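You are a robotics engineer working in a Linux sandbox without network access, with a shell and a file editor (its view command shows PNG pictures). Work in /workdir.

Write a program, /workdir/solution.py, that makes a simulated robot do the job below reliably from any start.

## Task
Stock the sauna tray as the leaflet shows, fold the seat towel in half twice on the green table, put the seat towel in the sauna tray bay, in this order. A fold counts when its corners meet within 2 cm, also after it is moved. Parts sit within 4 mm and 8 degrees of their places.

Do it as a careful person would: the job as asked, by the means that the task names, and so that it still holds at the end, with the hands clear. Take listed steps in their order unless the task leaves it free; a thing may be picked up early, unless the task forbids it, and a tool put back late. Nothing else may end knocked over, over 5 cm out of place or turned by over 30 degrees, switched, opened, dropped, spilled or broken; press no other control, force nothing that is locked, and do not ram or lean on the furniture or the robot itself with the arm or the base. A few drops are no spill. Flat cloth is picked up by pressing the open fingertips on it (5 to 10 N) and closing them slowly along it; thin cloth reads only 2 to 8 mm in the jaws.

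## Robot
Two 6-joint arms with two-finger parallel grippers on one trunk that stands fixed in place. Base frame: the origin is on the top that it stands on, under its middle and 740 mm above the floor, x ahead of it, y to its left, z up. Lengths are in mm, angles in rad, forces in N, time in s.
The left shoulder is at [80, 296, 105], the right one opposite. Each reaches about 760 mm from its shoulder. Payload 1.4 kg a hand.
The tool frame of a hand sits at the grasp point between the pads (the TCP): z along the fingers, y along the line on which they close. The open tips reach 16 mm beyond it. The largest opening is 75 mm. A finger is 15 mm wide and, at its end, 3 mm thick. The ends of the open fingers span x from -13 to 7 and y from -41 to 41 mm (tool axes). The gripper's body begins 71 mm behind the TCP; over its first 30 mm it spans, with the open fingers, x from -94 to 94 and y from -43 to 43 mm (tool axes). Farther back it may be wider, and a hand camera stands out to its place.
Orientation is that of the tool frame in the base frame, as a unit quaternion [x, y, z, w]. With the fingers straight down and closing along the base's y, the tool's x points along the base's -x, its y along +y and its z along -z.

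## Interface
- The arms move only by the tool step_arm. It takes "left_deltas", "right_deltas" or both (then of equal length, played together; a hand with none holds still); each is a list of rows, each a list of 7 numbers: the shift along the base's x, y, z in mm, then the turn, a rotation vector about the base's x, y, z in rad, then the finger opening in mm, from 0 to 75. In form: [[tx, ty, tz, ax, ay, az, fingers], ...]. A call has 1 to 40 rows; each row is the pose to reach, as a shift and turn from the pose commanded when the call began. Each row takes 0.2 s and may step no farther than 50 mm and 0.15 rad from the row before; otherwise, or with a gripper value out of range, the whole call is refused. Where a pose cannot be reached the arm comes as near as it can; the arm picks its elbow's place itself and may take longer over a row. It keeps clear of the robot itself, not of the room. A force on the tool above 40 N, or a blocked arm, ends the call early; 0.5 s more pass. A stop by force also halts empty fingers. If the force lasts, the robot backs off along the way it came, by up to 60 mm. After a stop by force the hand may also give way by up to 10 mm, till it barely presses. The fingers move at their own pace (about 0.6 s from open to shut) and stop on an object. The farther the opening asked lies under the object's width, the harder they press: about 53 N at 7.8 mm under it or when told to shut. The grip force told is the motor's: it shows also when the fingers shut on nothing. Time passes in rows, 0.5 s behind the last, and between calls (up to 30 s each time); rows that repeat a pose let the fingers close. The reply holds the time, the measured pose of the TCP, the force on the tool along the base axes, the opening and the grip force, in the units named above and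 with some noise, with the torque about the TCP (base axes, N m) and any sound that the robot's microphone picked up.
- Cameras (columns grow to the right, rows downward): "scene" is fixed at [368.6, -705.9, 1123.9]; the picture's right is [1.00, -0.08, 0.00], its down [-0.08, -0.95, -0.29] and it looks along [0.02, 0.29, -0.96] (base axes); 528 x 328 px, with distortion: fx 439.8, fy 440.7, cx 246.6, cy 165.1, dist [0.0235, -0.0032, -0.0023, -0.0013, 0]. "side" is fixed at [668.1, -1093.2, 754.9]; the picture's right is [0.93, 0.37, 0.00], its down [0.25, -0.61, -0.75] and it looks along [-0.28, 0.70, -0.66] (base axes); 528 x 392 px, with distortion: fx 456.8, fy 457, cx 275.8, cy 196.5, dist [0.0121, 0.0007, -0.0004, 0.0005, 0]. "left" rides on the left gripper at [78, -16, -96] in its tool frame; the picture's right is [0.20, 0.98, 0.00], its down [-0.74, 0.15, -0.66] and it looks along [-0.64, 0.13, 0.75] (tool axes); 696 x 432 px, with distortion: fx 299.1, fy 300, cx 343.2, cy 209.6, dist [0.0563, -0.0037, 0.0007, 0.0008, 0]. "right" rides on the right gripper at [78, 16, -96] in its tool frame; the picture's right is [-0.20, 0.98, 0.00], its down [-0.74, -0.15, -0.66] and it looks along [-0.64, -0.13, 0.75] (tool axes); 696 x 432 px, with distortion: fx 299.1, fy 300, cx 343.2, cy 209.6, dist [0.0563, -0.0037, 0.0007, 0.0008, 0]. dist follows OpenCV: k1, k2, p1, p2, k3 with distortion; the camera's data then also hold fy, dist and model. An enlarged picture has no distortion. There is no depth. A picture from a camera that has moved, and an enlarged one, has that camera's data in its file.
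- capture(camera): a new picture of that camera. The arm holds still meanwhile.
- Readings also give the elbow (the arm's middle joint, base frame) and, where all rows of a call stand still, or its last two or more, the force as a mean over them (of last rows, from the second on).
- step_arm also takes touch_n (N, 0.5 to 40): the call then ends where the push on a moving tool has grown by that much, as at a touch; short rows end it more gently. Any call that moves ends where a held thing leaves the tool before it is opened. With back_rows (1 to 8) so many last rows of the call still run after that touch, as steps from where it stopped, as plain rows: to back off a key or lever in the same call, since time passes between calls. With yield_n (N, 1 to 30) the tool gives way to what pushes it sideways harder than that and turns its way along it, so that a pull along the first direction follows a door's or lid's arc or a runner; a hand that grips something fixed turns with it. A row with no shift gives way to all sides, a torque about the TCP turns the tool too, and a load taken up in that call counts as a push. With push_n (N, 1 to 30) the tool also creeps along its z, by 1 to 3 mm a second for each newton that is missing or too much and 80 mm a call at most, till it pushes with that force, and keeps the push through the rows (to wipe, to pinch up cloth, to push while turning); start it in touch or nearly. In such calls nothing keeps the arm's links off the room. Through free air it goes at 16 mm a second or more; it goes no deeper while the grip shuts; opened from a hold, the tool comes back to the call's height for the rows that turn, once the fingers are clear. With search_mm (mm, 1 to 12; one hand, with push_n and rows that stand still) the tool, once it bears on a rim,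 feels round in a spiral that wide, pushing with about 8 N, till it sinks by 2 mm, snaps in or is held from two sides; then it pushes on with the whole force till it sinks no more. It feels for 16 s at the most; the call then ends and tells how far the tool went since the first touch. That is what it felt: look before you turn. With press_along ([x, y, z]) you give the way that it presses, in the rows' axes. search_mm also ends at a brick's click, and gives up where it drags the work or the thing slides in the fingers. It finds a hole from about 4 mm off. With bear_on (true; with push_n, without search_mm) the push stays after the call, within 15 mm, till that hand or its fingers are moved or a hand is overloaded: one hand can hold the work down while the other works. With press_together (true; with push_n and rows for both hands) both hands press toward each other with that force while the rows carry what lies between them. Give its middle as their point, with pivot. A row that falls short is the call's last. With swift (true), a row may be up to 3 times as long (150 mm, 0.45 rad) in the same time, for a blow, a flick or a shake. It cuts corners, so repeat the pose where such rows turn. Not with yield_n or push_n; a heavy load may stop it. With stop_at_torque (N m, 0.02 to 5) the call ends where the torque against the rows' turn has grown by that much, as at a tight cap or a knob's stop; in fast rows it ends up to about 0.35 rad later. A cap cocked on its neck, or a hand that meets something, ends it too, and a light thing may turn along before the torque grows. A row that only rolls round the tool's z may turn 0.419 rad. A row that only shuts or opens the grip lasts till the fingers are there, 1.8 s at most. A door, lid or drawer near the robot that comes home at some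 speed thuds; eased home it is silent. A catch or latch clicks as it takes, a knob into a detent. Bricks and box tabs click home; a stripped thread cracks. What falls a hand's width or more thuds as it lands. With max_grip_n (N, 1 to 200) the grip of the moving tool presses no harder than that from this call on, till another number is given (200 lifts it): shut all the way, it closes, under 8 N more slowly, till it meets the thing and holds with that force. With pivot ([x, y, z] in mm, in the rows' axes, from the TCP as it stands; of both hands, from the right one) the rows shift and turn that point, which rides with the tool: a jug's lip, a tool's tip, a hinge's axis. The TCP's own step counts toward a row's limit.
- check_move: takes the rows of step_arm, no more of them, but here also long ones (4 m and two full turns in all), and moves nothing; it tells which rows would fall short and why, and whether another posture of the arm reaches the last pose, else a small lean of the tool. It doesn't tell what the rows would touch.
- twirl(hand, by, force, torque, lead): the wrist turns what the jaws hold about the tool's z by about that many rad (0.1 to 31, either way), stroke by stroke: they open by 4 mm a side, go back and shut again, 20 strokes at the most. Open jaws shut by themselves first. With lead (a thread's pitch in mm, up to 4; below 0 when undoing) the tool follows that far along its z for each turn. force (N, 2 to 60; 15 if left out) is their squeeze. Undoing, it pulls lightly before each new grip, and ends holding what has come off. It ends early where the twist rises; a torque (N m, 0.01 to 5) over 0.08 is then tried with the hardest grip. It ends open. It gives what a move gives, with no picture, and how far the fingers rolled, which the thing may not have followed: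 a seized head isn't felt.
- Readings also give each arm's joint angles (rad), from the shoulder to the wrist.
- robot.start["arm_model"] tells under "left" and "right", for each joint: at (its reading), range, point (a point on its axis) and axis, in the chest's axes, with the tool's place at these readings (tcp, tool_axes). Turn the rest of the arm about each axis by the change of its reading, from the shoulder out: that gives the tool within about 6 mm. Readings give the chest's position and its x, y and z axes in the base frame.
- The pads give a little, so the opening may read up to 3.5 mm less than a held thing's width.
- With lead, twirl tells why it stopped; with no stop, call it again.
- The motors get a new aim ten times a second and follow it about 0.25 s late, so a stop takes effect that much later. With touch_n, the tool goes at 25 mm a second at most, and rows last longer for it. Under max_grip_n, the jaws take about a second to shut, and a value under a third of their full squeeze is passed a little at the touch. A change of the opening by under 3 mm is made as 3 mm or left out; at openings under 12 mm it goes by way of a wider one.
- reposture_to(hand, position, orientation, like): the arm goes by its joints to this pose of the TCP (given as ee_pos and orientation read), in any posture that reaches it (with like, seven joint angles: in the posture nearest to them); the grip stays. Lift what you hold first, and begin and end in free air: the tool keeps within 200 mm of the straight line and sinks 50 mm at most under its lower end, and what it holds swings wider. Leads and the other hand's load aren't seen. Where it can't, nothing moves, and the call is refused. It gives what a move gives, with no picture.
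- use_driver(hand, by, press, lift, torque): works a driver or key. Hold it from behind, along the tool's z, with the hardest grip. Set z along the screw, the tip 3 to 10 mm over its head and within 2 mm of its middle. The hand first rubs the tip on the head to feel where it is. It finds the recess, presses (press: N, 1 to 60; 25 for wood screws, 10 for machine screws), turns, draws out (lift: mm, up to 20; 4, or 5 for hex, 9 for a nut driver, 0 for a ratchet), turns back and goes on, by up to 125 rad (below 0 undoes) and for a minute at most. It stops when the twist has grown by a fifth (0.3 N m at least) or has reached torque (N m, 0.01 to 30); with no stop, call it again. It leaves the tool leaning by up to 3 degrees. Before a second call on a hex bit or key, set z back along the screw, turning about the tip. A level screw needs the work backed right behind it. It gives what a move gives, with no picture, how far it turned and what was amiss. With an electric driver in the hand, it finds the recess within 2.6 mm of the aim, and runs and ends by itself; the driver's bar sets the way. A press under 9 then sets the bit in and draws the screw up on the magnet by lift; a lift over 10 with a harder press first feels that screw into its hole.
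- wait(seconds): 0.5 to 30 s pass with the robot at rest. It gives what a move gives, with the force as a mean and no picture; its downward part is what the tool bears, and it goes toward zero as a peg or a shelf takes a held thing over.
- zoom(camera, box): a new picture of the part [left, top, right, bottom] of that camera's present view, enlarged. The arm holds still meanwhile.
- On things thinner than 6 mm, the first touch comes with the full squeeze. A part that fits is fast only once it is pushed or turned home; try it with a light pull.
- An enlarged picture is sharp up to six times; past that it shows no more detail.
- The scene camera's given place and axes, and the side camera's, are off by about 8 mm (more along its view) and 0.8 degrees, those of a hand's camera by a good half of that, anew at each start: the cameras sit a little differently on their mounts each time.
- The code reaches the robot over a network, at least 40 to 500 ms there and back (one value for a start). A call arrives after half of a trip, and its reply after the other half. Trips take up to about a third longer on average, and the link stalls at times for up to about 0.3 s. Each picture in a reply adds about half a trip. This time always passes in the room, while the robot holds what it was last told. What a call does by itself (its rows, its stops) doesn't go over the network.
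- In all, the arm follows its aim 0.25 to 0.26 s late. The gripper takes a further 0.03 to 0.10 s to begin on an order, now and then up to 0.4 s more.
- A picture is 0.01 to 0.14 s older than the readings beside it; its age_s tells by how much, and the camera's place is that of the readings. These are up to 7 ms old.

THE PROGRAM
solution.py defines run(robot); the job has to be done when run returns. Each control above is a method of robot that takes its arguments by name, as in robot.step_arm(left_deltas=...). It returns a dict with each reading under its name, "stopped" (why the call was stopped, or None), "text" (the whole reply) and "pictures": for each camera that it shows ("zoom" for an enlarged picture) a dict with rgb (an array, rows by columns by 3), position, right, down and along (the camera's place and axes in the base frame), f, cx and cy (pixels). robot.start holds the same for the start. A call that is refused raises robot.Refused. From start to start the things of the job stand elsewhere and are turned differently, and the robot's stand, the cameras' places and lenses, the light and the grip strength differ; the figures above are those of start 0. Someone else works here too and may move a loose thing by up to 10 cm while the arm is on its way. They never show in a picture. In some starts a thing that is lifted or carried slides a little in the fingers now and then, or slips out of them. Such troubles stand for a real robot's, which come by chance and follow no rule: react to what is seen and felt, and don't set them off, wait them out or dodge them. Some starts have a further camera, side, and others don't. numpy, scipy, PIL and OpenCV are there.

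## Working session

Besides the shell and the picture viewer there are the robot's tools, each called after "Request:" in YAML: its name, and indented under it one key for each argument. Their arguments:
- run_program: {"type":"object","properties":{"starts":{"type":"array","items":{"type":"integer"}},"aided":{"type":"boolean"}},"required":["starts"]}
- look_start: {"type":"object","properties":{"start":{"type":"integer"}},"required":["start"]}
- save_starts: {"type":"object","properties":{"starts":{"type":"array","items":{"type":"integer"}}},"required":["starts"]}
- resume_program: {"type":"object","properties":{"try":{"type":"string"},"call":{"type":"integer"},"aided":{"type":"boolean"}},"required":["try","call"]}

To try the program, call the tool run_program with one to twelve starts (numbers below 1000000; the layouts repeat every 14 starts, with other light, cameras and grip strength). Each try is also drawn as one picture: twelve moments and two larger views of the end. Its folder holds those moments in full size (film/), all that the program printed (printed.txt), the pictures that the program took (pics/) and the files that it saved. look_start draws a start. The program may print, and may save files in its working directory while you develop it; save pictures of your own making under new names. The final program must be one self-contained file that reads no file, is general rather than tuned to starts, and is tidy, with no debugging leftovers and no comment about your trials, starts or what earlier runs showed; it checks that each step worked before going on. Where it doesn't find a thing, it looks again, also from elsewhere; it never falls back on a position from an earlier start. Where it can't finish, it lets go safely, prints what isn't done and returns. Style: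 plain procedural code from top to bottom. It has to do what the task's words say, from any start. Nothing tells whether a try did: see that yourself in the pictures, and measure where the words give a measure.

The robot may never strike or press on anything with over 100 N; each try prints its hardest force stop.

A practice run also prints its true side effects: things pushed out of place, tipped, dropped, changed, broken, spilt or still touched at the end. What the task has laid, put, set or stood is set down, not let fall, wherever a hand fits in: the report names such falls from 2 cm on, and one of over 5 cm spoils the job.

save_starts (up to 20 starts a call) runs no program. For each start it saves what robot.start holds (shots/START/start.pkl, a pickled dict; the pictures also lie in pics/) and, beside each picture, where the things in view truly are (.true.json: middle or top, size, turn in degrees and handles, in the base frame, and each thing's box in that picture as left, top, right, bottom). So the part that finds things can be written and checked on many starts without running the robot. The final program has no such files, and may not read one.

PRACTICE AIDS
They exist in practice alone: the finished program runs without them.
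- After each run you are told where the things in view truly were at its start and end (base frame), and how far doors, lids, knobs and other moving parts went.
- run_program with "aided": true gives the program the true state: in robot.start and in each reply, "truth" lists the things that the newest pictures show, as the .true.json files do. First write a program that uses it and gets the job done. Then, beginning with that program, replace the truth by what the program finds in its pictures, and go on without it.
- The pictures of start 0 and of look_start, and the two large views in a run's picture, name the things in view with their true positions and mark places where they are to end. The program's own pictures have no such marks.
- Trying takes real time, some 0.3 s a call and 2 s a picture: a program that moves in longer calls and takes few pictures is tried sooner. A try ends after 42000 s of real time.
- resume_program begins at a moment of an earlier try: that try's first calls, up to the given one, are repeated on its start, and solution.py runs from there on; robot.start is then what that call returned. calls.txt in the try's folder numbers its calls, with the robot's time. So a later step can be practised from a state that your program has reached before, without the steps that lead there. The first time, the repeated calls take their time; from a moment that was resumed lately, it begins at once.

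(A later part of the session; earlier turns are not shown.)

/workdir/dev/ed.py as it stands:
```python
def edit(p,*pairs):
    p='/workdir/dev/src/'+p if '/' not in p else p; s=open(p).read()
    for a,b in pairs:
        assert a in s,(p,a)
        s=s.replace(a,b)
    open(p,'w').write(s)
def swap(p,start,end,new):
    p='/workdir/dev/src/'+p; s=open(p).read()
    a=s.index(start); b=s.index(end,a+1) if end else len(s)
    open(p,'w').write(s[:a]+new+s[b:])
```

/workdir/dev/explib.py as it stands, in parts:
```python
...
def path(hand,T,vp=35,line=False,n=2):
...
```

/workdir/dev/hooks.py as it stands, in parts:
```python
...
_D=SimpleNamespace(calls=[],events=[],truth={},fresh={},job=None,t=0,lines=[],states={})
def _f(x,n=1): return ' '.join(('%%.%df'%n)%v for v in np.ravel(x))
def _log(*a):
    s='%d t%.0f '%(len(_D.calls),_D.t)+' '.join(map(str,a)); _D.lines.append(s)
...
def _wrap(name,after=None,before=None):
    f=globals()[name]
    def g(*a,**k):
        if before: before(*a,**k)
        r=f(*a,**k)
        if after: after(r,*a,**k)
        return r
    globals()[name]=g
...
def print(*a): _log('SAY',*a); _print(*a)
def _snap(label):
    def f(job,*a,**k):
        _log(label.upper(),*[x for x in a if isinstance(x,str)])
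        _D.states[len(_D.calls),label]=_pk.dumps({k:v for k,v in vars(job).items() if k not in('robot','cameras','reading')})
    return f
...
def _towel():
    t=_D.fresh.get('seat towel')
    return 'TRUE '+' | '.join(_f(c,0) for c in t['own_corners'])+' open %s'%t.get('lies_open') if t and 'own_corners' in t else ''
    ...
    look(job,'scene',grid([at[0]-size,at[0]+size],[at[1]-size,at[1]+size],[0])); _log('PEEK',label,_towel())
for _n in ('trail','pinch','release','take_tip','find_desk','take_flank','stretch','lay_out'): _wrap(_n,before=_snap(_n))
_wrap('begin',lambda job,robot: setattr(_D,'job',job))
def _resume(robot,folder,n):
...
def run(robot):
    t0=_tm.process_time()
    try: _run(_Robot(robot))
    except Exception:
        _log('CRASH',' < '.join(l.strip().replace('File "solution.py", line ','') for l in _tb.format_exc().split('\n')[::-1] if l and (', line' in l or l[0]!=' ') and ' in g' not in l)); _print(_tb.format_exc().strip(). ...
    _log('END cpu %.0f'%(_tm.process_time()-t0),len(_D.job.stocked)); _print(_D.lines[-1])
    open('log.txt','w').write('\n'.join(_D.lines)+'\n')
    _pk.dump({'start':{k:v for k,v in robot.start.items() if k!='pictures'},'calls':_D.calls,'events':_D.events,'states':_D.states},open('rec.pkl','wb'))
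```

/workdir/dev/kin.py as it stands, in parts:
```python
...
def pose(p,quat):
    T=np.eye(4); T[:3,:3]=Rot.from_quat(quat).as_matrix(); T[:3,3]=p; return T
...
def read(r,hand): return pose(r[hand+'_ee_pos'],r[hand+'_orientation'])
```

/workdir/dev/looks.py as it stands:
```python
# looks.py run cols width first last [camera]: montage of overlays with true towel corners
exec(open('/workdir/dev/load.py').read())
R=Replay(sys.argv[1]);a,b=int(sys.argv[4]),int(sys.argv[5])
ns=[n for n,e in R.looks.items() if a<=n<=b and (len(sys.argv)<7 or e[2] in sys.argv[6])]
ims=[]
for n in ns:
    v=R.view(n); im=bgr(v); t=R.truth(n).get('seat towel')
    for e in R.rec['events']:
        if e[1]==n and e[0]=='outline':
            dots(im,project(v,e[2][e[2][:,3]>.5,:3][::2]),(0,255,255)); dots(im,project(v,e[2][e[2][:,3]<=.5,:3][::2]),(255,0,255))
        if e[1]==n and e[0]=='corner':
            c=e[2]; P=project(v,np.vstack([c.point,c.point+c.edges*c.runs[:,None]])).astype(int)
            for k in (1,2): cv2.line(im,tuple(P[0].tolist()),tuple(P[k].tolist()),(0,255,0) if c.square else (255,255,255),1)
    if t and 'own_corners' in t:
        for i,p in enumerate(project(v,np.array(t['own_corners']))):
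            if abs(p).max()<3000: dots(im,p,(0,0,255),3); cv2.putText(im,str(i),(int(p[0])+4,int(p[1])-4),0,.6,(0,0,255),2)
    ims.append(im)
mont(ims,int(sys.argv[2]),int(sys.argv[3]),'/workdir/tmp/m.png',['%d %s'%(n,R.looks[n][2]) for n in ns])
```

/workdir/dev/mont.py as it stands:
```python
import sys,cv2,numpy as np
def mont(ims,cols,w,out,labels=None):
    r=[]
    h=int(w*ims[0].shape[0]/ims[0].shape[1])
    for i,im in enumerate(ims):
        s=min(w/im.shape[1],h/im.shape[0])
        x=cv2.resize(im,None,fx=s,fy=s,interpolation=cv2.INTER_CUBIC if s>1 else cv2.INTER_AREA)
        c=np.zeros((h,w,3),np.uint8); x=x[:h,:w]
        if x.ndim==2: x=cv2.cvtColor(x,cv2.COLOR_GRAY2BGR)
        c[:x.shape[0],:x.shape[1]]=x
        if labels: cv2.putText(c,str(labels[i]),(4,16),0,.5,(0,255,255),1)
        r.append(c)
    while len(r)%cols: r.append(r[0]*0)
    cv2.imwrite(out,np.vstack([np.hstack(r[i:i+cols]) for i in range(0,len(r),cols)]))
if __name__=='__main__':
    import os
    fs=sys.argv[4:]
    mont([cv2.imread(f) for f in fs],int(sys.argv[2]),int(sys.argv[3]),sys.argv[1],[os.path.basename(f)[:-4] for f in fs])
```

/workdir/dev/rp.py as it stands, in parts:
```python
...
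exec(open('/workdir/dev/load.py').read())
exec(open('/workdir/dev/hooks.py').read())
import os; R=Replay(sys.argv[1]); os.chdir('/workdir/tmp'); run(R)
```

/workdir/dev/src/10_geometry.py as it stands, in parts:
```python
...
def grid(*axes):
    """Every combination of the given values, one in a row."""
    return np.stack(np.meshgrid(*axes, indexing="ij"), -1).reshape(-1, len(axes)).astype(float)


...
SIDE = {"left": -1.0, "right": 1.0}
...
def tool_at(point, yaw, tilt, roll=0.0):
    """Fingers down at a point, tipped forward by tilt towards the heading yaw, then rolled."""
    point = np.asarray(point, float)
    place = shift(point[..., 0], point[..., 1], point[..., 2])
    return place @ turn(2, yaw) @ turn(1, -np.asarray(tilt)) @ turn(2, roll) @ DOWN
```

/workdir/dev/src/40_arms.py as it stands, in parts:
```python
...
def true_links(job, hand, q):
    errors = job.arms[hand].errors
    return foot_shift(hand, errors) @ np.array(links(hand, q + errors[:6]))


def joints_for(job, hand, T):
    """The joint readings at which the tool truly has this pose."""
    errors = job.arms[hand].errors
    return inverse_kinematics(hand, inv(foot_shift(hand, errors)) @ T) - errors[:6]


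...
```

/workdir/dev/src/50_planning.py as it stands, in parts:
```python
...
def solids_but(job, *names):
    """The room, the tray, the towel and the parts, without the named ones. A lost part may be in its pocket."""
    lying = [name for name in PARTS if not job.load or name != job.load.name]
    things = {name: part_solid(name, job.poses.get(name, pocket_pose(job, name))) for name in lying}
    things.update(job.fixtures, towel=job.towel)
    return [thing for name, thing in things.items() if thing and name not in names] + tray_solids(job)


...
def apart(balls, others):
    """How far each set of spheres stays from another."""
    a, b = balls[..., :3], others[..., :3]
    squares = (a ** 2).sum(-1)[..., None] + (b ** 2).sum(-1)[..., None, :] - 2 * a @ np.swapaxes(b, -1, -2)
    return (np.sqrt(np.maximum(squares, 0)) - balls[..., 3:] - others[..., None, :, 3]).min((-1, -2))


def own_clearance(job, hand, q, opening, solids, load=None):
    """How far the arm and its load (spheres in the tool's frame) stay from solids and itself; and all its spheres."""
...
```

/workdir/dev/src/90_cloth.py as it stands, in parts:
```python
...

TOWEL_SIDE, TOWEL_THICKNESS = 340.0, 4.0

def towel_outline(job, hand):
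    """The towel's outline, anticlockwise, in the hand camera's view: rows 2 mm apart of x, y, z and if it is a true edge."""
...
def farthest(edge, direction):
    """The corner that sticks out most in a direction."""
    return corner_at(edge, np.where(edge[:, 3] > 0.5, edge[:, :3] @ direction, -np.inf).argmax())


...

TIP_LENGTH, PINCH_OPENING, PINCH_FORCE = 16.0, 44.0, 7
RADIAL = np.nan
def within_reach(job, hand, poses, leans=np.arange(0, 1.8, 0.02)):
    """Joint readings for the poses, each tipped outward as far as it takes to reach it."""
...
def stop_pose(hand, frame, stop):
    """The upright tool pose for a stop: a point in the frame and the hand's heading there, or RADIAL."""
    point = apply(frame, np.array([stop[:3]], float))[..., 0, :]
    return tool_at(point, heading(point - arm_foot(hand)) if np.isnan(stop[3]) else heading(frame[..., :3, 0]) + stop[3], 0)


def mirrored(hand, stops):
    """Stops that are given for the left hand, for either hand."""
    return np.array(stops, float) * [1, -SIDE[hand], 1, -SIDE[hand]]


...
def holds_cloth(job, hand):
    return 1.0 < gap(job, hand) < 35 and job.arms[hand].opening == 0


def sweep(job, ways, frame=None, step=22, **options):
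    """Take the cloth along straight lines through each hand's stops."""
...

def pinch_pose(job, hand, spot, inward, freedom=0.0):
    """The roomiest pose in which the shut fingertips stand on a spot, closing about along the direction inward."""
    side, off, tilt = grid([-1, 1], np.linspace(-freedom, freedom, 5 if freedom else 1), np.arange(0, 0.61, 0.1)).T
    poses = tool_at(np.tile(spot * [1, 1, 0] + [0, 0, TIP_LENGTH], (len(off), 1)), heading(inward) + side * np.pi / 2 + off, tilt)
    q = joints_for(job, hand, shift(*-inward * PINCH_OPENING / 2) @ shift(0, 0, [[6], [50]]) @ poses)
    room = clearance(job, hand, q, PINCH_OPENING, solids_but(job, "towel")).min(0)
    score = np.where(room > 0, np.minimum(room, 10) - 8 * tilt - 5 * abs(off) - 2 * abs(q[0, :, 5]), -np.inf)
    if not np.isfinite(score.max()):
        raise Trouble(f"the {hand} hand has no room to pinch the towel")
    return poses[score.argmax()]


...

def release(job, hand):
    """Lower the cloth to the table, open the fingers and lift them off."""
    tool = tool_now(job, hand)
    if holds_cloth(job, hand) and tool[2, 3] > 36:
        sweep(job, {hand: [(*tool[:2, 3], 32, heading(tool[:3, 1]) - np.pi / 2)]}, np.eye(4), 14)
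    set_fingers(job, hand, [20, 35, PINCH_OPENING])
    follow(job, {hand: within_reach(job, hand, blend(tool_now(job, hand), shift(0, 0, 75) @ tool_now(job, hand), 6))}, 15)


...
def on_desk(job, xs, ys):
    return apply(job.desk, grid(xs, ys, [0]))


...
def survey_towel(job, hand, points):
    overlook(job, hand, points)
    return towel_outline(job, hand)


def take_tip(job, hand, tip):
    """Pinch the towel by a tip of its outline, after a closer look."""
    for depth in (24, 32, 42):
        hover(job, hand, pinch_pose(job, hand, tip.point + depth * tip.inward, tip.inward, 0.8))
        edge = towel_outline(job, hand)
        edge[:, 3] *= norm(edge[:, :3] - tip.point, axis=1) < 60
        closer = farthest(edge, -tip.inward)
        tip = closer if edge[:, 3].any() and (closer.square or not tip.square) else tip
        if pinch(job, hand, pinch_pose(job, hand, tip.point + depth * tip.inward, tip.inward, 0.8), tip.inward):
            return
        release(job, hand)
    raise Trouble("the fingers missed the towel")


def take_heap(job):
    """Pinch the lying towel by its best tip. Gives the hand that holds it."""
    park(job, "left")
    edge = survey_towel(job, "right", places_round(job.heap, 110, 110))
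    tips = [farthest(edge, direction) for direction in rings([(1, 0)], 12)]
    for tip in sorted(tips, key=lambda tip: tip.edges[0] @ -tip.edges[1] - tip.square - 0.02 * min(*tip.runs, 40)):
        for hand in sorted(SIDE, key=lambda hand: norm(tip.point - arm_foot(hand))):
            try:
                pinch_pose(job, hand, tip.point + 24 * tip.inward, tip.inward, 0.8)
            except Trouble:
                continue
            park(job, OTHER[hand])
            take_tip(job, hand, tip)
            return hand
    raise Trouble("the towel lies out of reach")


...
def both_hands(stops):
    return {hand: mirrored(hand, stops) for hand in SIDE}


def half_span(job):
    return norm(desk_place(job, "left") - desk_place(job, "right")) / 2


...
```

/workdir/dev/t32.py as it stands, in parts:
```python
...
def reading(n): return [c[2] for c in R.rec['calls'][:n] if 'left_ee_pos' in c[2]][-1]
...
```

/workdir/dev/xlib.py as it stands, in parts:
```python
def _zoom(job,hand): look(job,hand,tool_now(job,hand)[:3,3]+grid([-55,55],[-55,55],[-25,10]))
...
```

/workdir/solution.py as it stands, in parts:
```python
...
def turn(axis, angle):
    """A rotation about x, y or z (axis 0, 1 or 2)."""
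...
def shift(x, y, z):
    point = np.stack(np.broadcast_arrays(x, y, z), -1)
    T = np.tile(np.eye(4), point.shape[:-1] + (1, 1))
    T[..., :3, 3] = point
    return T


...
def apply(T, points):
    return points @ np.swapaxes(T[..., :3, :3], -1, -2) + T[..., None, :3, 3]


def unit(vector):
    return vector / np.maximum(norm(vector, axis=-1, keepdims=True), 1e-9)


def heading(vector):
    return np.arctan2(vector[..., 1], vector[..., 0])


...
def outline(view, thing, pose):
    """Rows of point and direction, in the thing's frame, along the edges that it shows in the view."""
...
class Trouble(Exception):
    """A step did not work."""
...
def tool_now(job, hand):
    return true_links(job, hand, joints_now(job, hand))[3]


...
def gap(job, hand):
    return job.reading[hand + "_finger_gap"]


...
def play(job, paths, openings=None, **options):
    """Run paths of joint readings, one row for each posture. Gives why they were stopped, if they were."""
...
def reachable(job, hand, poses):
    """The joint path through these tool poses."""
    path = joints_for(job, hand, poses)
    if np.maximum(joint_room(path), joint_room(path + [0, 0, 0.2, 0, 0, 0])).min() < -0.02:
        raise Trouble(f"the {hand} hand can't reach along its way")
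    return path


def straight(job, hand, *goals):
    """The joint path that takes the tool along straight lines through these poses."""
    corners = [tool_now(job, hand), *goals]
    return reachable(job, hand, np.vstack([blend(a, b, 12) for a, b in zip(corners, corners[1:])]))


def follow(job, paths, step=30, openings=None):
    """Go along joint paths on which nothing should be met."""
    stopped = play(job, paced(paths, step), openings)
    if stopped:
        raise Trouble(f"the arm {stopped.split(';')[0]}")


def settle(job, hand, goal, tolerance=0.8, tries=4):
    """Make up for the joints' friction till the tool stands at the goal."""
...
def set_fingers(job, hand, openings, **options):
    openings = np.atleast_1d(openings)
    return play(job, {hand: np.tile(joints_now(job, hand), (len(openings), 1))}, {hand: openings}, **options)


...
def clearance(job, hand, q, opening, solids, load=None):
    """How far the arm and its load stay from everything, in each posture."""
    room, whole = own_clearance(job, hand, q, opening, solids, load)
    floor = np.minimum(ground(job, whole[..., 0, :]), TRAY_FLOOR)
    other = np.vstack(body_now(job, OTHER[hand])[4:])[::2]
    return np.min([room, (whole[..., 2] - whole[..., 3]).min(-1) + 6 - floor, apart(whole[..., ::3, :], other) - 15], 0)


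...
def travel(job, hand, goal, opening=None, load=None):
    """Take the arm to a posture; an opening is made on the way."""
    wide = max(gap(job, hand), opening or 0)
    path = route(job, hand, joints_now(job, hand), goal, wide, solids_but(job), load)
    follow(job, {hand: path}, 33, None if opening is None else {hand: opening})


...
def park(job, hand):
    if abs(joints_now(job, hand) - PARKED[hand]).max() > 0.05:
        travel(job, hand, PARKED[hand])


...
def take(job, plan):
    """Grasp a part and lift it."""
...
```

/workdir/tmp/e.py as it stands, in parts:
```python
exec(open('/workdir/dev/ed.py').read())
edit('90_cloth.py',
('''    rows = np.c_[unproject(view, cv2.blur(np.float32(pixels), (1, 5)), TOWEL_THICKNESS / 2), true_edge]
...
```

```bash
cd /workdir && grep -E "TEST|DOWN|PINCHED|LIFTED|AFTER|CRASH|push_n|grip" runs/036_start2/log.txt | cut -c1-140 && python dev/looks.py 036_start2 3 400 376 500
```

```text
375 t653 TEST official
378 t660   step r 5 d 0.0 0.0 0.0 at 276 -233 22 F 0 -0 -0 gap 47.0 0.2 {'push_n': 7} 
379 t662   step r 5 d 0.0 0.0 0.0 at 276 -233 19 F -1 1 9 gap 44.3 0.9 {'push_n': 7} 
380 t664   step r 5 d 0.0 0.0 0.0 at 276 -233 19 F -1 1 7 gap 44.3 0.8 {'push_n': 7} 
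380 t664 DOWN 0.5 0.2 0.3
382 t672   step r 10 d 0.0 0.0 0.0 at 278 -234 19 F -1 1 8 gap 5.4 10.2 {'push_n': 7} 
383 t674   step r 3 d 0.0 0.0 0.0 at 278 -234 19 F -1 1 6 gap 4.1 35.0 {'max_grip_n': 40} 
384 t676   step r 3 d 0.0 0.0 0.0 at 278 -233 19 F 0 1 7 gap 3.8 56.1 {'max_grip_n': 200} 
384 t676 PINCHED 3.8 2.6 0.2 0.3
386 t677 LIFTED 3.8 corner in tool 14.7 6.3 31.1
390 t682 AFTER 7.0 1.0 3.0
390 t682 TEST edge
393 t687   step r 5 d 0.0 0.0 0.0 at 258 -235 23 F -0 -0 0 gap 43.7 0.0 {'push_n': 7} 
394 t689   step r 5 d 0.0 0.0 0.0 at 259 -235 19 F -2 1 9 gap 43.7 0.0 {'push_n': 7} 
395 t691   step r 5 d 0.0 0.0 0.0 at 259 -235 19 F -2 2 9 gap 43.7 0.1 {'push_n': 7} 
395 t691 DOWN 0.4 -0.2 -0.2
397 t694   step r 10 d 19.0 1.9 0.1 at 274 -236 19 F -3 1 9 gap 6.2 22.9 {'push_n': 7} 
398 t695   step r 3 d 0.0 0.0 0.0 at 274 -236 19 F -1 1 8 gap 5.7 35.9 {'max_grip_n': 40} 
399 t697   step r 3 d 0.0 0.0 0.0 at 275 -236 19 F -2 -1 8 gap 5.1 56.0 {'max_grip_n': 200} 
399 t697 PINCHED 5.1 -2.5 -2.7 0.2
401 t698 LIFTED 5.1 corner in tool 14.8 1.4 6.0
405 t703 AFTER 1.0 -3.0 3.0
405 t703 TEST edge sway
409 t709   step r 5 d 0.0 0.0 0.0 at 258 -238 21 F -1 1 5 gap 44.0 0.1 {'push_n': 7} 
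410 t711   step r 5 d 0.0 0.0 0.0 at 258 -238 21 F -1 0 6 gap 44.0 0.2 {'push_n': 7} 
410 t711 DOWN 0.5 -0.4 -1.5
412 t714   step r 10 d 18.7 1.9 -3.1 at 276 -239 20 F -4 -0 6 gap 6.5 12.5 {'push_n': 7} 
413 t716   step r 3 d 0.0 0.0 0.0 at 277 -239 20 F -3 0 9 gap 5.4 35.0 {'max_grip_n': 40} 
414 t717   step r 3 d 0.0 0.0 0.0 at 277 -239 20 F -1 0 6 gap 5.1 56.0 {'max_grip_n': 200} 
414 t717 PINCHED 5.1 0.8 -2.7 0.6
416 t719 LIFTED 5.1 corner in tool 15.6 1.3 7.5
420 t724 AFTER -24.0 -3.0 3.0
420 t724 TEST diag
425 t735   step r 5 d 0.0 0.0 0.0 at 237 -252 23 F 0 0 1 gap 50.0 0.1 {'push_n': 7} 
426 t737   step r 5 d 0.0 0.0 0.0 at 237 -252 19 F -0 -2 7 gap 50.0 0.1 {'push_n': 7} 
427 t738   step r 5 d 0.0 0.0 0.0 at 237 -252 19 F 0 -0 7 gap 50.0 0.0 {'push_n': 7} 
427 t738 DOWN 0.1 0.3 0.1
429 t742   step r 10 d 13.8 17.4 0.1 at 247 -236 19 F -1 -3 10 gap 3.2 13.2 {'push_n': 7} 
430 t743   step r 3 d 0.0 0.0 0.0 at 247 -235 19 F -1 -2 8 gap 2.7 34.5 {'max_grip_n': 40} 
431 t744   step r 3 d 0.0 0.0 0.0 at 247 -235 19 F 1 -1 9 gap 2.7 56.5 {'max_grip_n': 200} 
431 t744 PINCHED 2.7 -3.4 -0.3 0.6
433 t746 LIFTED 2.4 corner in tool 0.8 1.2 5.2
437 t751 AFTER 0.0 5.0 11.0
```

View /workdir/tmp/m.png

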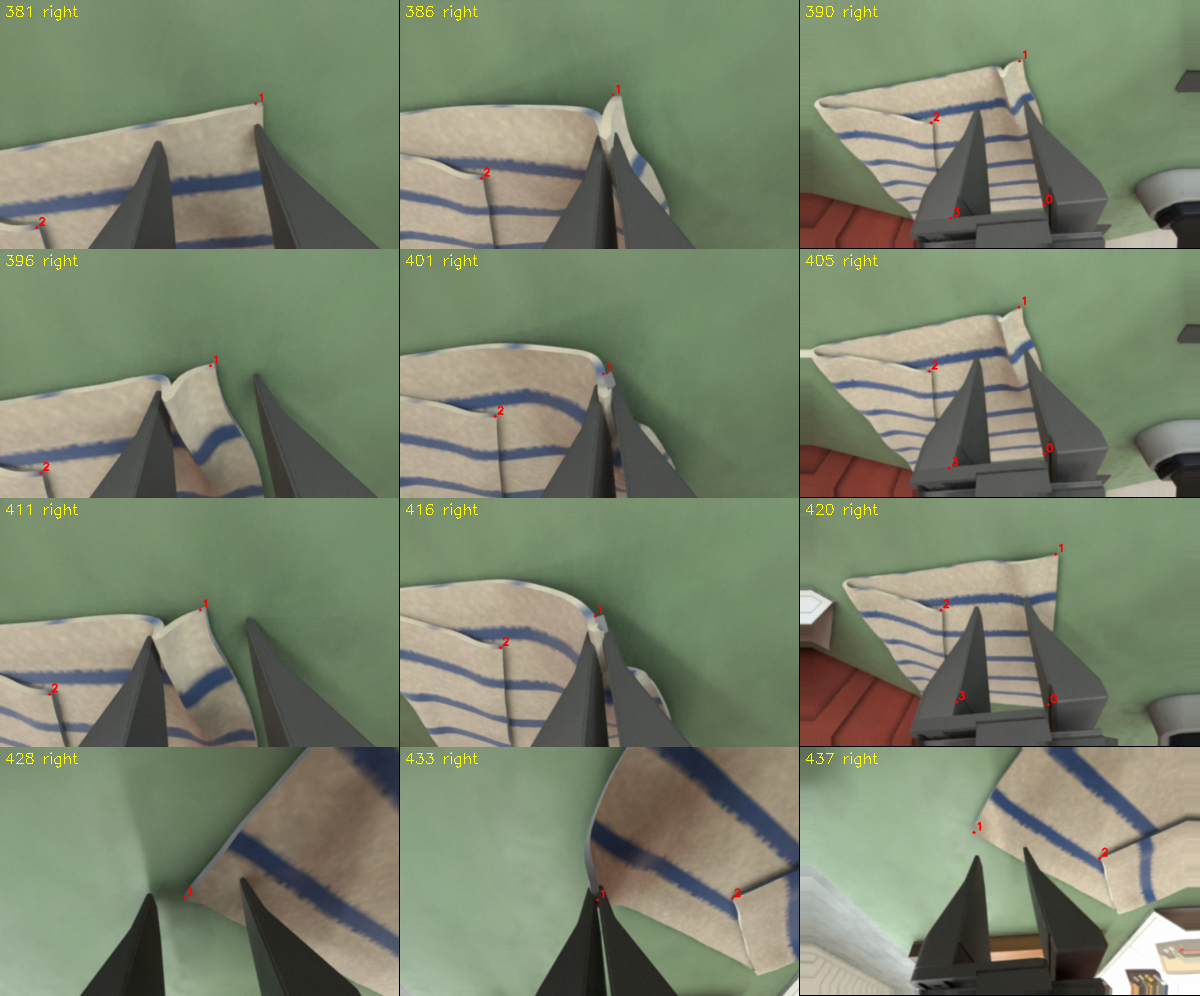

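```bash
cd /workdir
sed -n 1,40p dev/load.py | cut -c1-220; cat > tmp/t.py <<'EOF'
exec(open('/workdir/dev/load.py').read())
import pickle
rec=pickle.load(open('/workdir/runs/035_start2/rec.pkl','rb'))
job=SimpleNamespace(**pickle.loads(list(rec['states'].values())[-1]))
def room(stops):
    qs={h:within_reach(job,h,stop_pose(h,np.eye(4),s)) for h,s in stops.items()}
    r={h:own_clearance(job,h,qs[h],40,solids_but(job,'towel')) for h in qs}
    lean={h:np.degrees(np.arccos(-true_links(job,h,qs[h])[3][2,2])) for h in qs}
    return 'own %4.0f %4.0f lean %3.0f %3.0f apart %4.0f'%(r['left'][0],r['right'][0],lean['left'],lean['right'],apart(r['left'][1],r['right'][1]))
for W,D in ((335,195),(390,167)):
  for name,(xl,xr) in (('left near',(235,215+D-20)),('left far',(215+D-20,235))):
    for hl,hr in ((-90,90),(-60,60),(-90,45)):
      print(W,name,hl,hr,' | '.join(room({'left':(xl,y,z,np.radians(hl)),'right':(xr,y,z,np.radians(hr))}) for y,z in ((-80-W/2+15,16),(-80,W/2-20),(-80+W/2-15,16))))
EOF
python tmp/t.py
```

```text
import glob,pickle,sys,json,time
sys.path.insert(0,'/workdir/dev')
for _f in sorted(glob.glob('/workdir/dev/src/*.py')): exec(compile(open(_f).read(),_f,'exec'))
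from mont import mont
np.set_printoptions(precision=2,suppress=True,linewidth=170)
NAMES={'pumice stone':'pumice stone','nail brush':'nail brush','soap':'tar soap bar','sand timer':'sauna sand timer','tar bottle':'tar shampoo bottle','birch bottle':'birch scent bottle','honey bottle':'sauna honey bottl
TRUE_TRAY=shift(502,-502,0)@turn(2,-np.pi/4)
def true_pose(t):
    return shift(*t['centre'])@turn(2,np.radians(t['yaw']))@turn(0,-np.radians(t['tilt']))@shift(0,0,-t['size'][2]/2)
def bgr(v): return np.clip(v.rgb[:,:,::-1],0,255).astype(np.uint8).copy()
def dots(im,u,c=(0,0,255),r=1):
    for p in np.reshape(u,(-1,2)):
        if abs(p).max()<5000: cv2.circle(im,(int(p[0]*16),int(p[1]*16)),r*12,c,-1,cv2.LINE_AA,4)
def pic(r): return list(r['pictures'].values())[0]
DATA=sorted(glob.glob('/workdir/runs/009_*/log.pkl'))
def truth_job(s):
    S=pickle.load(open(f'/workdir/shots/{s}/start.pkl','rb'));tr={}
    for f in glob.glob(f'/workdir/shots/{s}/**/*.true.json',recursive=True):
        d=json.load(open(f));tr.update({t['name']:t for t in (d if isinstance(d,list) else d['things'])})
    job=SimpleNamespace(reading=S,arms={},poses={},fixtures={},tray=TRUE_TRAY,rng=np.random.default_rng(0),truth=tr)
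    for h in SIDE: job.arms[h]=SimpleNamespace(errors=np.zeros(15),mount=inv(links(h,joints_now(job,h))[3])@make_view(S['pictures'][h]).pose,opening=75.)
    job.fixtures.update(trunk=solid(np.eye(4),(110,110,110),55),mast=solid(np.eye(4),(60,60,2000),30))
    job.fixtures['wall']=solid(shift(332,332,-100)@turn(2,-np.pi/4)@shift(0,200,0),(4000,400,2000))
    lf=tr.get('leaflet',{'centre':[730,-230],'yaw':-45});job.leaflet=shift(*lf['centre'][:2],0)@turn(2,np.radians(lf['yaw']))@shift(0,-96.5,0)@turn(0,LEAFLET_LEAN)
    job.fixtures['leaflet']=solid(job.leaflet@shift(0,40,-30),LEAFLET.size+[0,80,30])
    job.stocked=[];job.barred=[];job.hints=[];job.load=None;job.towel=solid(shift(*tr['seat towel']['centre'][:2],0),(190,190,55),95)
    job.table=apply(shift(375,-191,0)@turn(2,-np.pi/4),np.array([[-640,-340,0],[640,-340,0],[640,340,0],[-640,340,0.]]))[:,:2]
    for n in PARTS:
        if NAMES[n] in tr: job.poses[n]=true_pose(tr[NAMES[n]])
    return job
class Replay:
    """Gives the recorded replies of a try in order."""
    class Refused(Exception): pass
    def __init__(s,folder,at=0):
        s.folder='/workdir/runs/'+folder; s.rec=pickle.load(open(s.folder+'/rec.pkl','rb')); s.start=s.rec['start']; s.i=at
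        s.files={int(f.split('/')[-1].split('_')[0]):f for f in glob.glob(s.folder+'/pics/*.png')}
        mine=[i+1 for i,c in enumerate(s.rec['calls']) if c[2]['pictures']]
        s.file=dict(zip(mine,[s.files[k] for k in sorted(s.files) if k>0][-len(mine):]))
        s.looks={e[1]:e for e in s.rec['events'] if e[0]=='look'}
    def reply(s,n):
335 left near -90 90 own   42  107 lean  22   0 apart   23 | own   34   33 lean   7   6 apart  -38 | own  103   29 lean   0   7 apart  -13
335 left near -60 60 own   39   88 lean  22   0 apart   25 | own   45   42 lean   8   8 apart  -34 | own   93   24 lean nan   9 apart  -13
335 left near -90 45 own   42   82 lean  22   0 apart    7 | own   34   37 lean   7   8 apart  -33 | own  103   23 lean   0   9 apart    5
335 left far -90 90 own   66   67 lean  36   0 apart  -26 | own   43   46 lean  19   0 apart  -35 | own   76  100 lean   0   0 apart    8
335 left far -60 60 own   65   24 lean  37   0 apart  -35 | own   49   44 lean  22   0 apart  -31 | own  100  103 lean   0   0 apart    6
335 left far -90 45 own   66   10 lean  36   0 apart  -60 | own   43   44 lean  19   0 apart  -43 | own   76   90 lean   0   0 apart   -3
390 left near -90 90 own   70  109 lean  29   0 apart   36 | own   35   39 lean  11   9 apart  -40 | own   84   35 lean   0   8 apart  -24
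390 left near -60 60 own   32  100 lean  28   0 apart   21 | own   46   37 lean  13  10 apart  -41 | own   70   30 lean   0  10 apart  -22
390 left near -90 45 own   70   97 lean  29   0 apart    6 | own   35   33 lean  11  10 apart  -31 | own   84   28 lean   0  10 apart  -17
390 left far -90 90 own   49   59 lean  38   0 apart  -53 | own   54   35 lean  21   5 apart  -41 | own   78   94 lean   0   0 apart    9
390 left far -60 60 own   58   28 lean  39   0 apart  -65 | own   65   40 lean  23   6 apart  -32 | own  101   95 lean   0   0 apart  -19
390 left far -90 45 own   49    9 lean  38   0 apart  -62 | own   54   40 lean  21   6 apart  -47 | own   78   92 lean   0   0 apart  -10/workdir/tmp/t.py:8: RuntimeWarning: invalid value encountered in arccos
  lean={h:np.degrees(np.arccos(-true_links(job,h,qs[h])[3][2,2])) for h in qs}
```

```bash
cd /workdir && cat > tmp/t.py <<'EOF'
exec(open('/workdir/dev/load.py').read())
import pickle
rec=pickle.load(open('/workdir/runs/035_start2/rec.pkl','rb'))
job=SimpleNamespace(**pickle.loads(list(rec['states'].values())[-1]))
S=solids_but(job,'towel')
def opts(h,p,tmax):
    yaw,tilt=grid(np.radians([50,70,90,110,130])*SIDE[h],np.arange(-0.3,tmax+.01,0.15)).T
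    q=joints_for(job,h,tool_at(np.tile(p,(len(yaw),1)),yaw,tilt))
    r,b=own_clearance(job,h,q,50,S); r=np.minimum(r,(b[...,2]-b[...,3]).min(-1)*3+30); k=r>10
    return yaw[k],tilt[k],r[k],b[k]
def best(pl,pr,tmax,want=25):
    L,R=opts('left',pl,tmax),opts('right',pr,tmax)
    if not len(L[0]) or not len(R[0]): return 'none'
    A=np.array([apart(b[None,::2],R[3][:,::2]) for b in L[3]])
    sc=np.minimum(np.minimum(A,L[2][:,None]+10),np.minimum(R[2][None]+10,want))-8*abs(L[1])[:,None]-8*abs(R[1])[None]-3*abs(abs(L[0])-1.57)[:,None]-3*abs(abs(R[0])-1.57)[None]
    i,j=np.unravel_index(sc.argmax(),sc.shape)
    return 'L %4.0f t%3.0f R %4.0f t%3.0f apart %3.0f'%(*np.degrees([L[0][i],L[1][i],R[0][j],R[1][j]]),A[i,j])
for W,D in ((335,195),(390,167)):
  for name,(xl,xr) in (('left near',(235,215+D-20)),('left far ',(215+D-20,235))):
      print(W,name,' | '.join(best((xl,y,z),(xr,y,z),t) for y,z,t in ((-80-W/2+15,16,.6),(-80,W/2-20,1.2),(-80+W/2-15,16,.6))))
EOF
python tmp/t.py
```

```text
335 left near L  -90 t 26 R   90 t  0 apart  35 | L  -90 t 34 R   90 t  9 apart  28 | L -110 t  0 R   90 t 17 apart  32
335 left far  none | L  -90 t 34 R  110 t  0 apart  25 | L  -70 t  0 R   90 t  9 apart  28
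390 left near L  -90 t 34 R   90 t  0 apart  29 | L  -90 t 34 R   90 t 17 apart  28 | L -130 t  0 R   90 t 17 apart  29
390 left far  none | L  -90 t 34 R   90 t 17 apart  25 | L  -70 t  0 R  110 t  0 apart  25
```

```bash
cd /workdir && python - <<'EOF'
exec(open('/workdir/dev/ed.py').read())
edit('90_cloth.py',('TOWEL_SIDE, TOWEL_THICKNESS = 340.0, 4.0','TOWEL_SIDES, TOWEL_THICKNESS = np.array([335.0, 390.0]), 5.0'),
('TIP_LENGTH, PINCH_OPENING, PINCH_FORCE = 16.0, 44.0, 7','TIP_LENGTH, PINCH_OPENING, PINCH_FORCE = 16.0, 54.0, 7'))
swap('90_cloth.py','def pinch_pose','def release','''def pinch_pose(job, hand, spot, yaws):
    """The roomiest pose in which the shut fingertips stand on a spot; of the hand's headings the first are liked best."""
    rank, tilt = grid(np.arange(len(yaws)), np.arange(0, 0.61, 0.1)).T
    poses = tool_at(np.tile(spot * [1, 1, 0], (len(rank), 1)), np.take(yaws, rank.astype(int)), tilt)
    poses = shift(0, 0, 7 * np.sin(tilt)) @ poses @ shift(0, 0, -TIP_LENGTH)
    q = joints_for(job, hand, shift(0, 0, [[8], [8], [50]]) @ poses @ shift(0, [[-20], [20], [0]], 0))
    room = clearance(job, hand, q, PINCH_OPENING, solids_but(job, "towel")).min(0)
    score = np.where(room > 0, np.minimum(room, 10) - 8 * tilt - 0.7 * rank, -np.inf)
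    if not np.isfinite(score.max()):
        raise Trouble(f"the {hand} hand has no room to pinch the towel")
    return poses[score.argmax()]


def across(direction):
    """Headings at which the fingers close about along a direction, the truest first."""
    return heading(direction) + grid([0, -0.35, 0.35, -0.7, 0.7], [-np.pi / 2, np.pi / 2]).sum(1)


def hover(job, hand, pose):
    travel(job, hand, joints_for(job, hand, shift(0, 0, 50) @ pose), PINCH_OPENING)


def pinch(job, hand, pose, inward, sway=0.1, opening=PINCH_OPENING):
    """Pin the cloth with the inner fingertip and sweep its edge against that one with the outer, which is set lower."""
    side = np.sign(inward @ pose[:3, 1])
    openings = np.r_[np.linspace(opening, 13, 8), 0, 0, 0]
    half = np.maximum(openings - 6, 0) / 2
    poses = shift(0, 0, half * np.sin(sway)) @ pose @ shift(0, -side * half, TIP_LENGTH) @ turn(0, -side * sway) @ shift(0, 0, -TIP_LENGTH)
    follow(job, {hand: straight(job, hand, shift(0, 0, 32) @ poses[0], shift(0, 0, 14) @ poses[0])}, 10, {hand: opening})
    settle(job, hand, shift(0, 0, 14) @ poses[0], 1.5, 2)
    press = {"push_n": PINCH_FORCE, "press_along": [0, 0, -1]}
    for rows in (8, 4, 4, 4):
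        height = tool_now(job, hand)[2, 3]
        set_fingers(job, hand, [opening] * rows, **press)
        if height - tool_now(job, hand)[2, 3] < 1.5:
            break
    play(job, {hand: reachable(job, hand, poses @ inv(poses[0]) @ tool_now(job, hand))}, {hand: openings}, **press)
    if job.reading[hand + "_grasp_force"] < 40:
        for force in (40, 200):
            set_fingers(job, hand, [0] * 3, max_grip_n=force)
    return holds_cloth(job, hand)


''')
swap('90_cloth.py','def take_tip','def take_heap','''def closer_look(job, hand, tip):
    """The tip as the hand's camera now sees it."""
    edge = towel_outline(job, hand)
    edge[:, 3] *= norm(edge[:, :3] - tip.point, axis=1) < 60
    closer = farthest(edge, -tip.inward)
    return closer if edge[:, 3].any() and (closer.square or not tip.square) else tip


def take_tip(job, hand, tip, yaws=None):
    """Pinch the towel by a tip of its outline. Gives the tip as it was last seen."""
    yaws = across(tip.inward) if yaws is None else yaws
    for depth in (31, 38, 46):
        hover(job, hand, pinch_pose(job, hand, tip.point + depth * tip.inward, yaws))
        tip = closer_look(job, hand, tip)
        if pinch(job, hand, pinch_pose(job, hand, tip.point + depth * tip.inward, yaws), tip.inward, depth / 250, depth + 20):
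            return tip
        release(job, hand)
    raise Trouble("the fingers missed the towel")


''')
s=open('/workdir/dev/src/90_cloth.py').read()
open('/workdir/dev/src/95_folding.py','w').write('''

# ---------------------------------------------------------------- folding the towel

FACING = -1.8


def edge_frame(left, right):
    """The frame in the middle of the edge between two corners; x points away from the robot."""
    return shift(*(left + right)[:2] / 2, 0) @ turn(2, heading(left - right) - np.pi / 2)


def near_corner(job, hand, edge):
    return farthest(edge, job.desk[:3, :3] @ unit(np.array([-1, -SIDE[hand], 0])))


def let_down(job, inwards):
    """Open the fingers with the inner ones at rest, so that the corners fall outward, and lift the hands off."""
    openings = np.linspace(14, 44, 4)
    tools = {hand: tool_now(job, hand) for hand in inwards}
    poses = {hand: tools[hand] @ shift(0, -np.sign(inward @ tools[hand][:3, 1]) * (openings - 4) / 2, 0) for hand, inward in inwards.items()}
    play(job, {hand: within_reach(job, hand, path) for hand, path in poses.items()}, dict.fromkeys(inwards, openings))
    follow(job, {hand: within_reach(job, hand, shift(0, 0, np.linspace(0, 70, 6)) @ path[-1]) for hand, path in poses.items()}, 14)


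def first_fold(job, corners):
    """Hang the towel by its near corners, lay its lower half away from the robot, and bring the corners back over it."""
    width = norm(corners["left"].point - corners["right"].point) - 8
    length = TOWEL_SIDES[abs(TOWEL_SIDES - width).argmax()]
    for hand in SIDE:
        corners[hand] = take_tip(job, hand, corners[hand], heading(job.desk[:3, 0]) - SIDE[hand] * (FACING + np.array([-0.15, 0, 0.2])))
    half = half_span(job) + 3
    sweep(job, both_hands([(90, half, 120, FACING), (70, half, 300, -1.2), (25, half, length + 30, -np.pi / 3)]))
    sweep(job, both_hands([(80, half, length - 15, -np.pi / 3), (length / 2 + 75, half, length / 2 - 15, -np.pi / 2), (150, half, 95, FACING)]), step=16)
    lower = {hand: near_corner(job, hand, towel_outline(job, hand)) for hand in SIDE}
    frame = edge_frame(lower["left"].point, lower["right"].point)
    half = norm(lower["left"].point - lower["right"].point) / 2 - 20
    sweep(job, both_hands([(60, half, 62, FACING), (22, half, 40, FACING)]), frame, 10)
    sweep(job, both_hands([(22, half, 27, FACING)]), frame, 5)
    let_down(job, dict.fromkeys(SIDE, frame[:3, 0]))
''')
EOF
python - <<'EOF'
exec(open('/workdir/dev/ed.py').read())
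edit('/workdir/dev/hooks.py',("for _n in ('trail','pinch','release','take_tip','find_desk','take_flank','stretch','lay_out'): _wrap(_n,before=_snap(_n))",
"""for _n in ('trail','pinch','release','take_tip','find_desk','take_flank','stretch','lay_out','let_down','first_fold','second_fold','carry'):
    if _n in globals(): _wrap(_n,before=_snap(_n))
_wrap('pinch',lambda r,job,hand,pose,*a,**k:_log('PINCHED',hand,gap(job,hand),_f((tool_now(job,hand)-pose)[:3,3]),'yaw %.0f'%np.degrees(heading(pose[:3,1])-np.pi/2),'lean %.0f'%np.degrees(np.arccos(min(1,-pose[2,2])))))"""))
EOF
cat > dev/x3.py <<'EOF'
def _grips(job,*a):
    for h in SIDE:
        if holds_cloth(job,h):
            _zoom(job,h); C=np.array(_D.fresh['seat towel']['own_corners']); c=apply(inv(tool_now(job,h)),C); i=norm(c,axis=1).argmin()
            _log('GRIP',h,i,_f(c[i]),'tcp',_f(tool_now(job,h)[:3,3]),_towel())
_wrap('let_down',before=_grips)
def _main(robot):
    job=_resume(robot,'035_start2',370)
    edge=towel_outline(job,'right')
    corners={h:near_corner(job,h,edge) for h in SIDE}
    first_fold(job,corners)
    for h in SIDE: towel_outline(job,h)
    park(job,'left'); edge=survey_towel(job,'right',on_desk(job,[20,120,220],[-170,0,170]))
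    _snap('end')(job)
EOF
sh dev/build.sh dev/xlib.py && cat dev/x3.py >> solution.py && sed -i 's/^_run=globals().get(._main.,run)/_run0=run/; s/try: _run(_Robot(robot))/try: globals().get("_main",_run0)(_Robot(robot))/' dev/hooks.py && cat > dev/build.sh <<'EOF'
#!/bin/sh
# build.sh [extra files]: sources + hooks + extras -> solution.py
cd /workdir; cat dev/src/*.py dev/hooks.py "$@" > solution.py; python -c "import ast;ast.parse(open('solution.py').read())"
EOF
sh dev/build.sh dev/xlib.py dev/x3.py; python -m pyflakes solution.py 2>/dev/null | head
```

```text
(no output)
```

Request:
resume_program:
  try: "035_start2"
  call: 370
  aided: true

```text
start 2: the program ran to its end; ended at 691 s after 26 calls; force stops 0; side effects: st cloth is still touched; picture: runs/037_start2/film.png
truly, at the start (base frame, mm): tar shampoo bottle middle [453.0, -198.0, 57.0], turned -25.0 degrees; lotion bottle middle [154.0, -330.0, 52.0], turned 131.0 degrees; birch scent bottle middle [250.0, -316.0, 49.0], turned -47.0 degrees; sauna honey bottle middle [179.0, -428.0, 40.0], turned -138.0 degrees; tar soap bar middle [300.0, -375.0, 35.0], turned 103.0 degrees; sauna sand timer middle [482.0, -267.0, 9.0], turned -44.0 degrees; nail brush middle [354.0, -253.0, 43.0], turned -136.0 degrees; pumice stone middle [242.0, -461.0, 38.0], turned 78.0 degrees; seat towel middle [217.0, -139.0, 21.0], its own corners [[182.0, -137.0, 3.0], [99.0, -172.0, 3.0], [236.0, -263.0, 3.0], [270.0, 8.0, 3.0]], 29% lying open; green table top [375.0, -191.0, 0.0], turned -45.0 degrees; sauna tray bay top [541.0, -463.0, 5.0], turned -45.0 degrees; sauna tray middle [502.0, -502.0, 15.0], turned -45.0 degrees
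truly, at the end (base frame, mm): tar shampoo bottle middle [466.0, -675.0, 63.0], turned -69.0 degrees; lotion bottle middle [330.0, -537.0, 58.0], turned 11.0 degrees; birch scent bottle middle [420.0, -629.0, 55.0], turned 147.0 degrees; sauna honey bottle middle [378.0, -584.0, 46.0], turned 117.0 degrees; tar soap bar middle [504.0, -628.0, 41.0], turned 135.0 degrees; sauna sand timer middle [458.0, -583.0, 71.0], turned -45.0 degrees; nail brush middle [418.0, -540.0, 49.0], turned -45.0 degrees; pumice stone middle [372.0, -497.0, 44.0], turned 134.0 degrees; seat towel middle [390.0, -58.0, 5.0], its own corners [[251.0, 65.0, 1.0], [269.0, -237.0, 6.0], [380.0, -181.0, 8.0], [421.0, 131.0, 4.0]], 69% lying open; green table top [375.0, -191.0, 0.0], turned -45.0 degrees; sauna tray bay top [541.0, -463.0, 5.0], turned -45.0 degrees; sauna tray middle [502.0, -502.0, 15.0], turned -45.0 degrees
<run_path>.Trouble: no room for the right arm to move the towel
396 t691 END cpu 1 8
```

```bash
cd /workdir && grep -v "  step" runs/037_start2/log.txt | cut -c1-190 && python dev/looks.py 037_start2 3 420 376 500
```

```text
375 t653  outline right 860 TRUE 211 78 3 | 248 -253 3 | 384 -182 8 | 424 130 4 open 0.73
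375 t653  corner 208 83 square 89 runs [192 220] true#0 err -2.5 4.5 -0.5
375 t653  corner 247 -257 square 87 runs [220 220] true#1 err -0.7 -4.0 -0.5
375 t653 FIRST_FOLD
375 t653 TAKE_TIP left
377 t657  outline left 1123 TRUE 211 78 3 | 248 -253 3 | 384 -182 8 | 424 130 4 open 0.73
377 t657  corner 208 73 BLUNT 92 runs [62 16] true#0 err -2.8 -4.8 -0.5
377 t657 PINCH left
387 t673 PINCHED left 3.5 29.3 3.8 3.3 yaw -112 lean 0
387 t673 TAKE_TIP right
389 t677  outline right 933 TRUE 251 65 1 | 248 -249 3 | 383 -181 8 | 421 131 4 open 0.71
389 t677  corner 245 -250 square 90 runs [54 60] true#1 err -2.6 -0.6 -0.5
389 t677 PINCH right
396 t691 PINCHED right 2.4 -1.0 -2.7 -0.1 yaw -248 lean 0
396 t691 CRASH <run_path>.Trouble: no room for the right arm to move the towel < 1783, in sweep < 1973, in first_fold < 2151, in _main < 2108, in run < Traceback (most recent call last):
396 t691 END cpu 1 8
```

View /workdir/tmp/m.png

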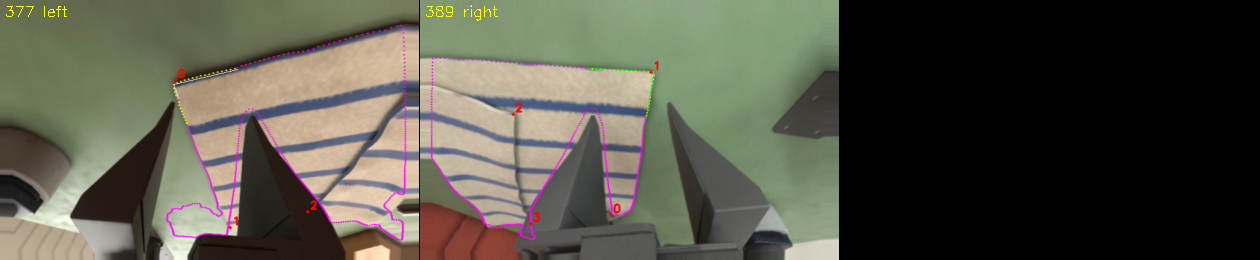

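```bash
cd /workdir && grep "  step" runs/037_start2/log.txt | cut -c1-150; cat > tmp/t.py <<'EOF'
exec(open('/workdir/dev/load.py').read())
import pickle
rec=pickle.load(open('/workdir/runs/035_start2/rec.pkl','rb'))
job=SimpleNamespace(**pickle.loads(list(rec['states'].values())[-1]))
S=solids_but(job,'towel')
for x in (25,60,100):
  for z in (40,120,200,300,360,420):
    out=[]
    for F in (-1.8,-1.4,-1.05,-0.6):
      for hand in SIDE:
        q=within_reach(job,hand,stop_pose(hand,job.desk,mirrored(hand,[(x,165,z,F)])[0]))
        out.append('%4.0f'%own_clearance(job,hand,q,10,S)[0])
      out.append('|')
    print(x,z,*out,'lean %.0f'%np.degrees(np.arccos(-true_links(job,hand,q)[3][2,2]*.99999)))
EOF
python tmp/t.py
```

```text
376 t657   step l 10 d -231.9 -58.8 -39.7 at 237 55 70 F 1 -1 1 gap 54.0 0.1  
378 t658   step l 8 d -37.8 0.0 -33.3 at 237 55 70 F 2 -1 0 gap 51.0 0.0  
379 t659   step l 5 d -38.2 -0.5 -32.9 at 237 55 70 F -0 -0 0 gap 51.0 0.0  
380 t660   step l 5 d -38.2 -0.5 -32.9 at 237 55 70 F 0 -1 -0 gap 51.0 0.0  
381 t662   step l 8 d 0.0 0.0 0.0 at 237 55 52 F 0 1 1 gap 51.0 0.1 {'push_n': 7} 
382 t664   step l 4 d 0.0 0.0 0.0 at 237 55 42 F -0 -0 1 gap 51.0 0.2 {'push_n': 7} 
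383 t665   step l 4 d 0.0 0.0 0.0 at 237 54 32 F 1 0 0 gap 51.0 0.1 {'push_n': 7} 
384 t667   step l 4 d 0.0 0.0 0.0 at 237 55 24 F -0 -0 3 gap 51.0 0.2 {'push_n': 7} 
385 t670   step l 11 d 22.0 -7.5 -2.4 at 254 53 22 F -3 2 7 gap 4.6 14.8 {'push_n': 7} 
386 t671   step l 3 d 0.0 0.0 0.0 at 255 53 22 F -2 1 8 gap 3.8 35.7 {'max_grip_n': 40} 
387 t673   step l 3 d 0.0 0.0 0.0 at 255 52 22 F -3 1 8 gap 3.5 56.0 {'max_grip_n': 200} 
388 t677   step r 18 d 114.1 -144.8 -141.5 at 268 -231 68 F 0 0 -0 gap 54.0 0.0  
390 t680   step r 7 d -23.8 0.1 -31.6 at 242 -230 35 F 0 0 0 gap 51.0 0.0  
391 t681   step r 1 d 1.7 -0.5 0.8 at 244 -230 36 F -1 0 -1 gap 51.0 0.1  
392 t683   step r 8 d 0.0 0.0 0.0 at 244 -230 21 F -2 0 9 gap 51.0 0.0 {'push_n': 7} 
393 t685   step r 4 d 0.0 0.0 0.0 at 244 -230 21 F -1 2 10 gap 51.0 0.1 {'push_n': 7} 
394 t688   step r 11 d 21.0 8.2 -2.7 at 266 -225 19 F -3 1 6 gap 3.8 5.7 {'push_n': 7} 
395 t690   step r 3 d 0.0 0.0 0.0 at 266 -224 20 F -1 0 6 gap 2.7 34.4 {'max_grip_n': 40} 
396 t691   step r 3 d 0.0 0.0 0.0 at 266 -224 20 F -1 -0 4 gap 2.4 56.2 {'max_grip_n': 200} 
25 40   87   36 |   73   35 |   74    8 |   97  -10 | lean 0
25 120   98   62 |   78   66 |   78   39 |  101   26 | lean 0
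25 200   33   35 |   39   34 |   39   33 |   39   36 | lean 18
25 300   38   -1 |   34   33 |   33   34 |   36   39 | lean 44
25 360   39  -77 |   33  -32 |   43   19 |   36   36 | lean 55
25 420   36 -183 |   39 -132 |   36  -73 |   44   31 | lean 69
60 40  117   67 |   95   65 |   90   38 |  107   17 | lean 0
60 120  115   78 |   89   85 |   85   62 |  100   43 | lean 0
60 200   33   32 |   38   37 |   37   34 |   38   35 | lean 14
60 300   37   32 |   41   36 |   38   38 |   40   39 | lean 39
60 360   40   39 |   43   38 |   39   33 |   41   36 | lean 50
60 420   38   38 |   36   38 |   46   35 |   33   41 | lean 62
100 40  132  105 |  119  101 |  110   74 |  119   52 | lean 0
100 120  118   91 |  105   95 |   95   88 |  104   66 | lean 0
100 200   39   35 |   34   37 |   41   37 |   41   37 | lean 11
100 300   34   32 |   36   38 |   42   36 |   42   33 | lean 34
100 360   41   33 |   39   37 |   46   42 |   46   37 | lean 47
100 420   39   32 |   50   32 |   36   35 |   36   40 | lean 58
```

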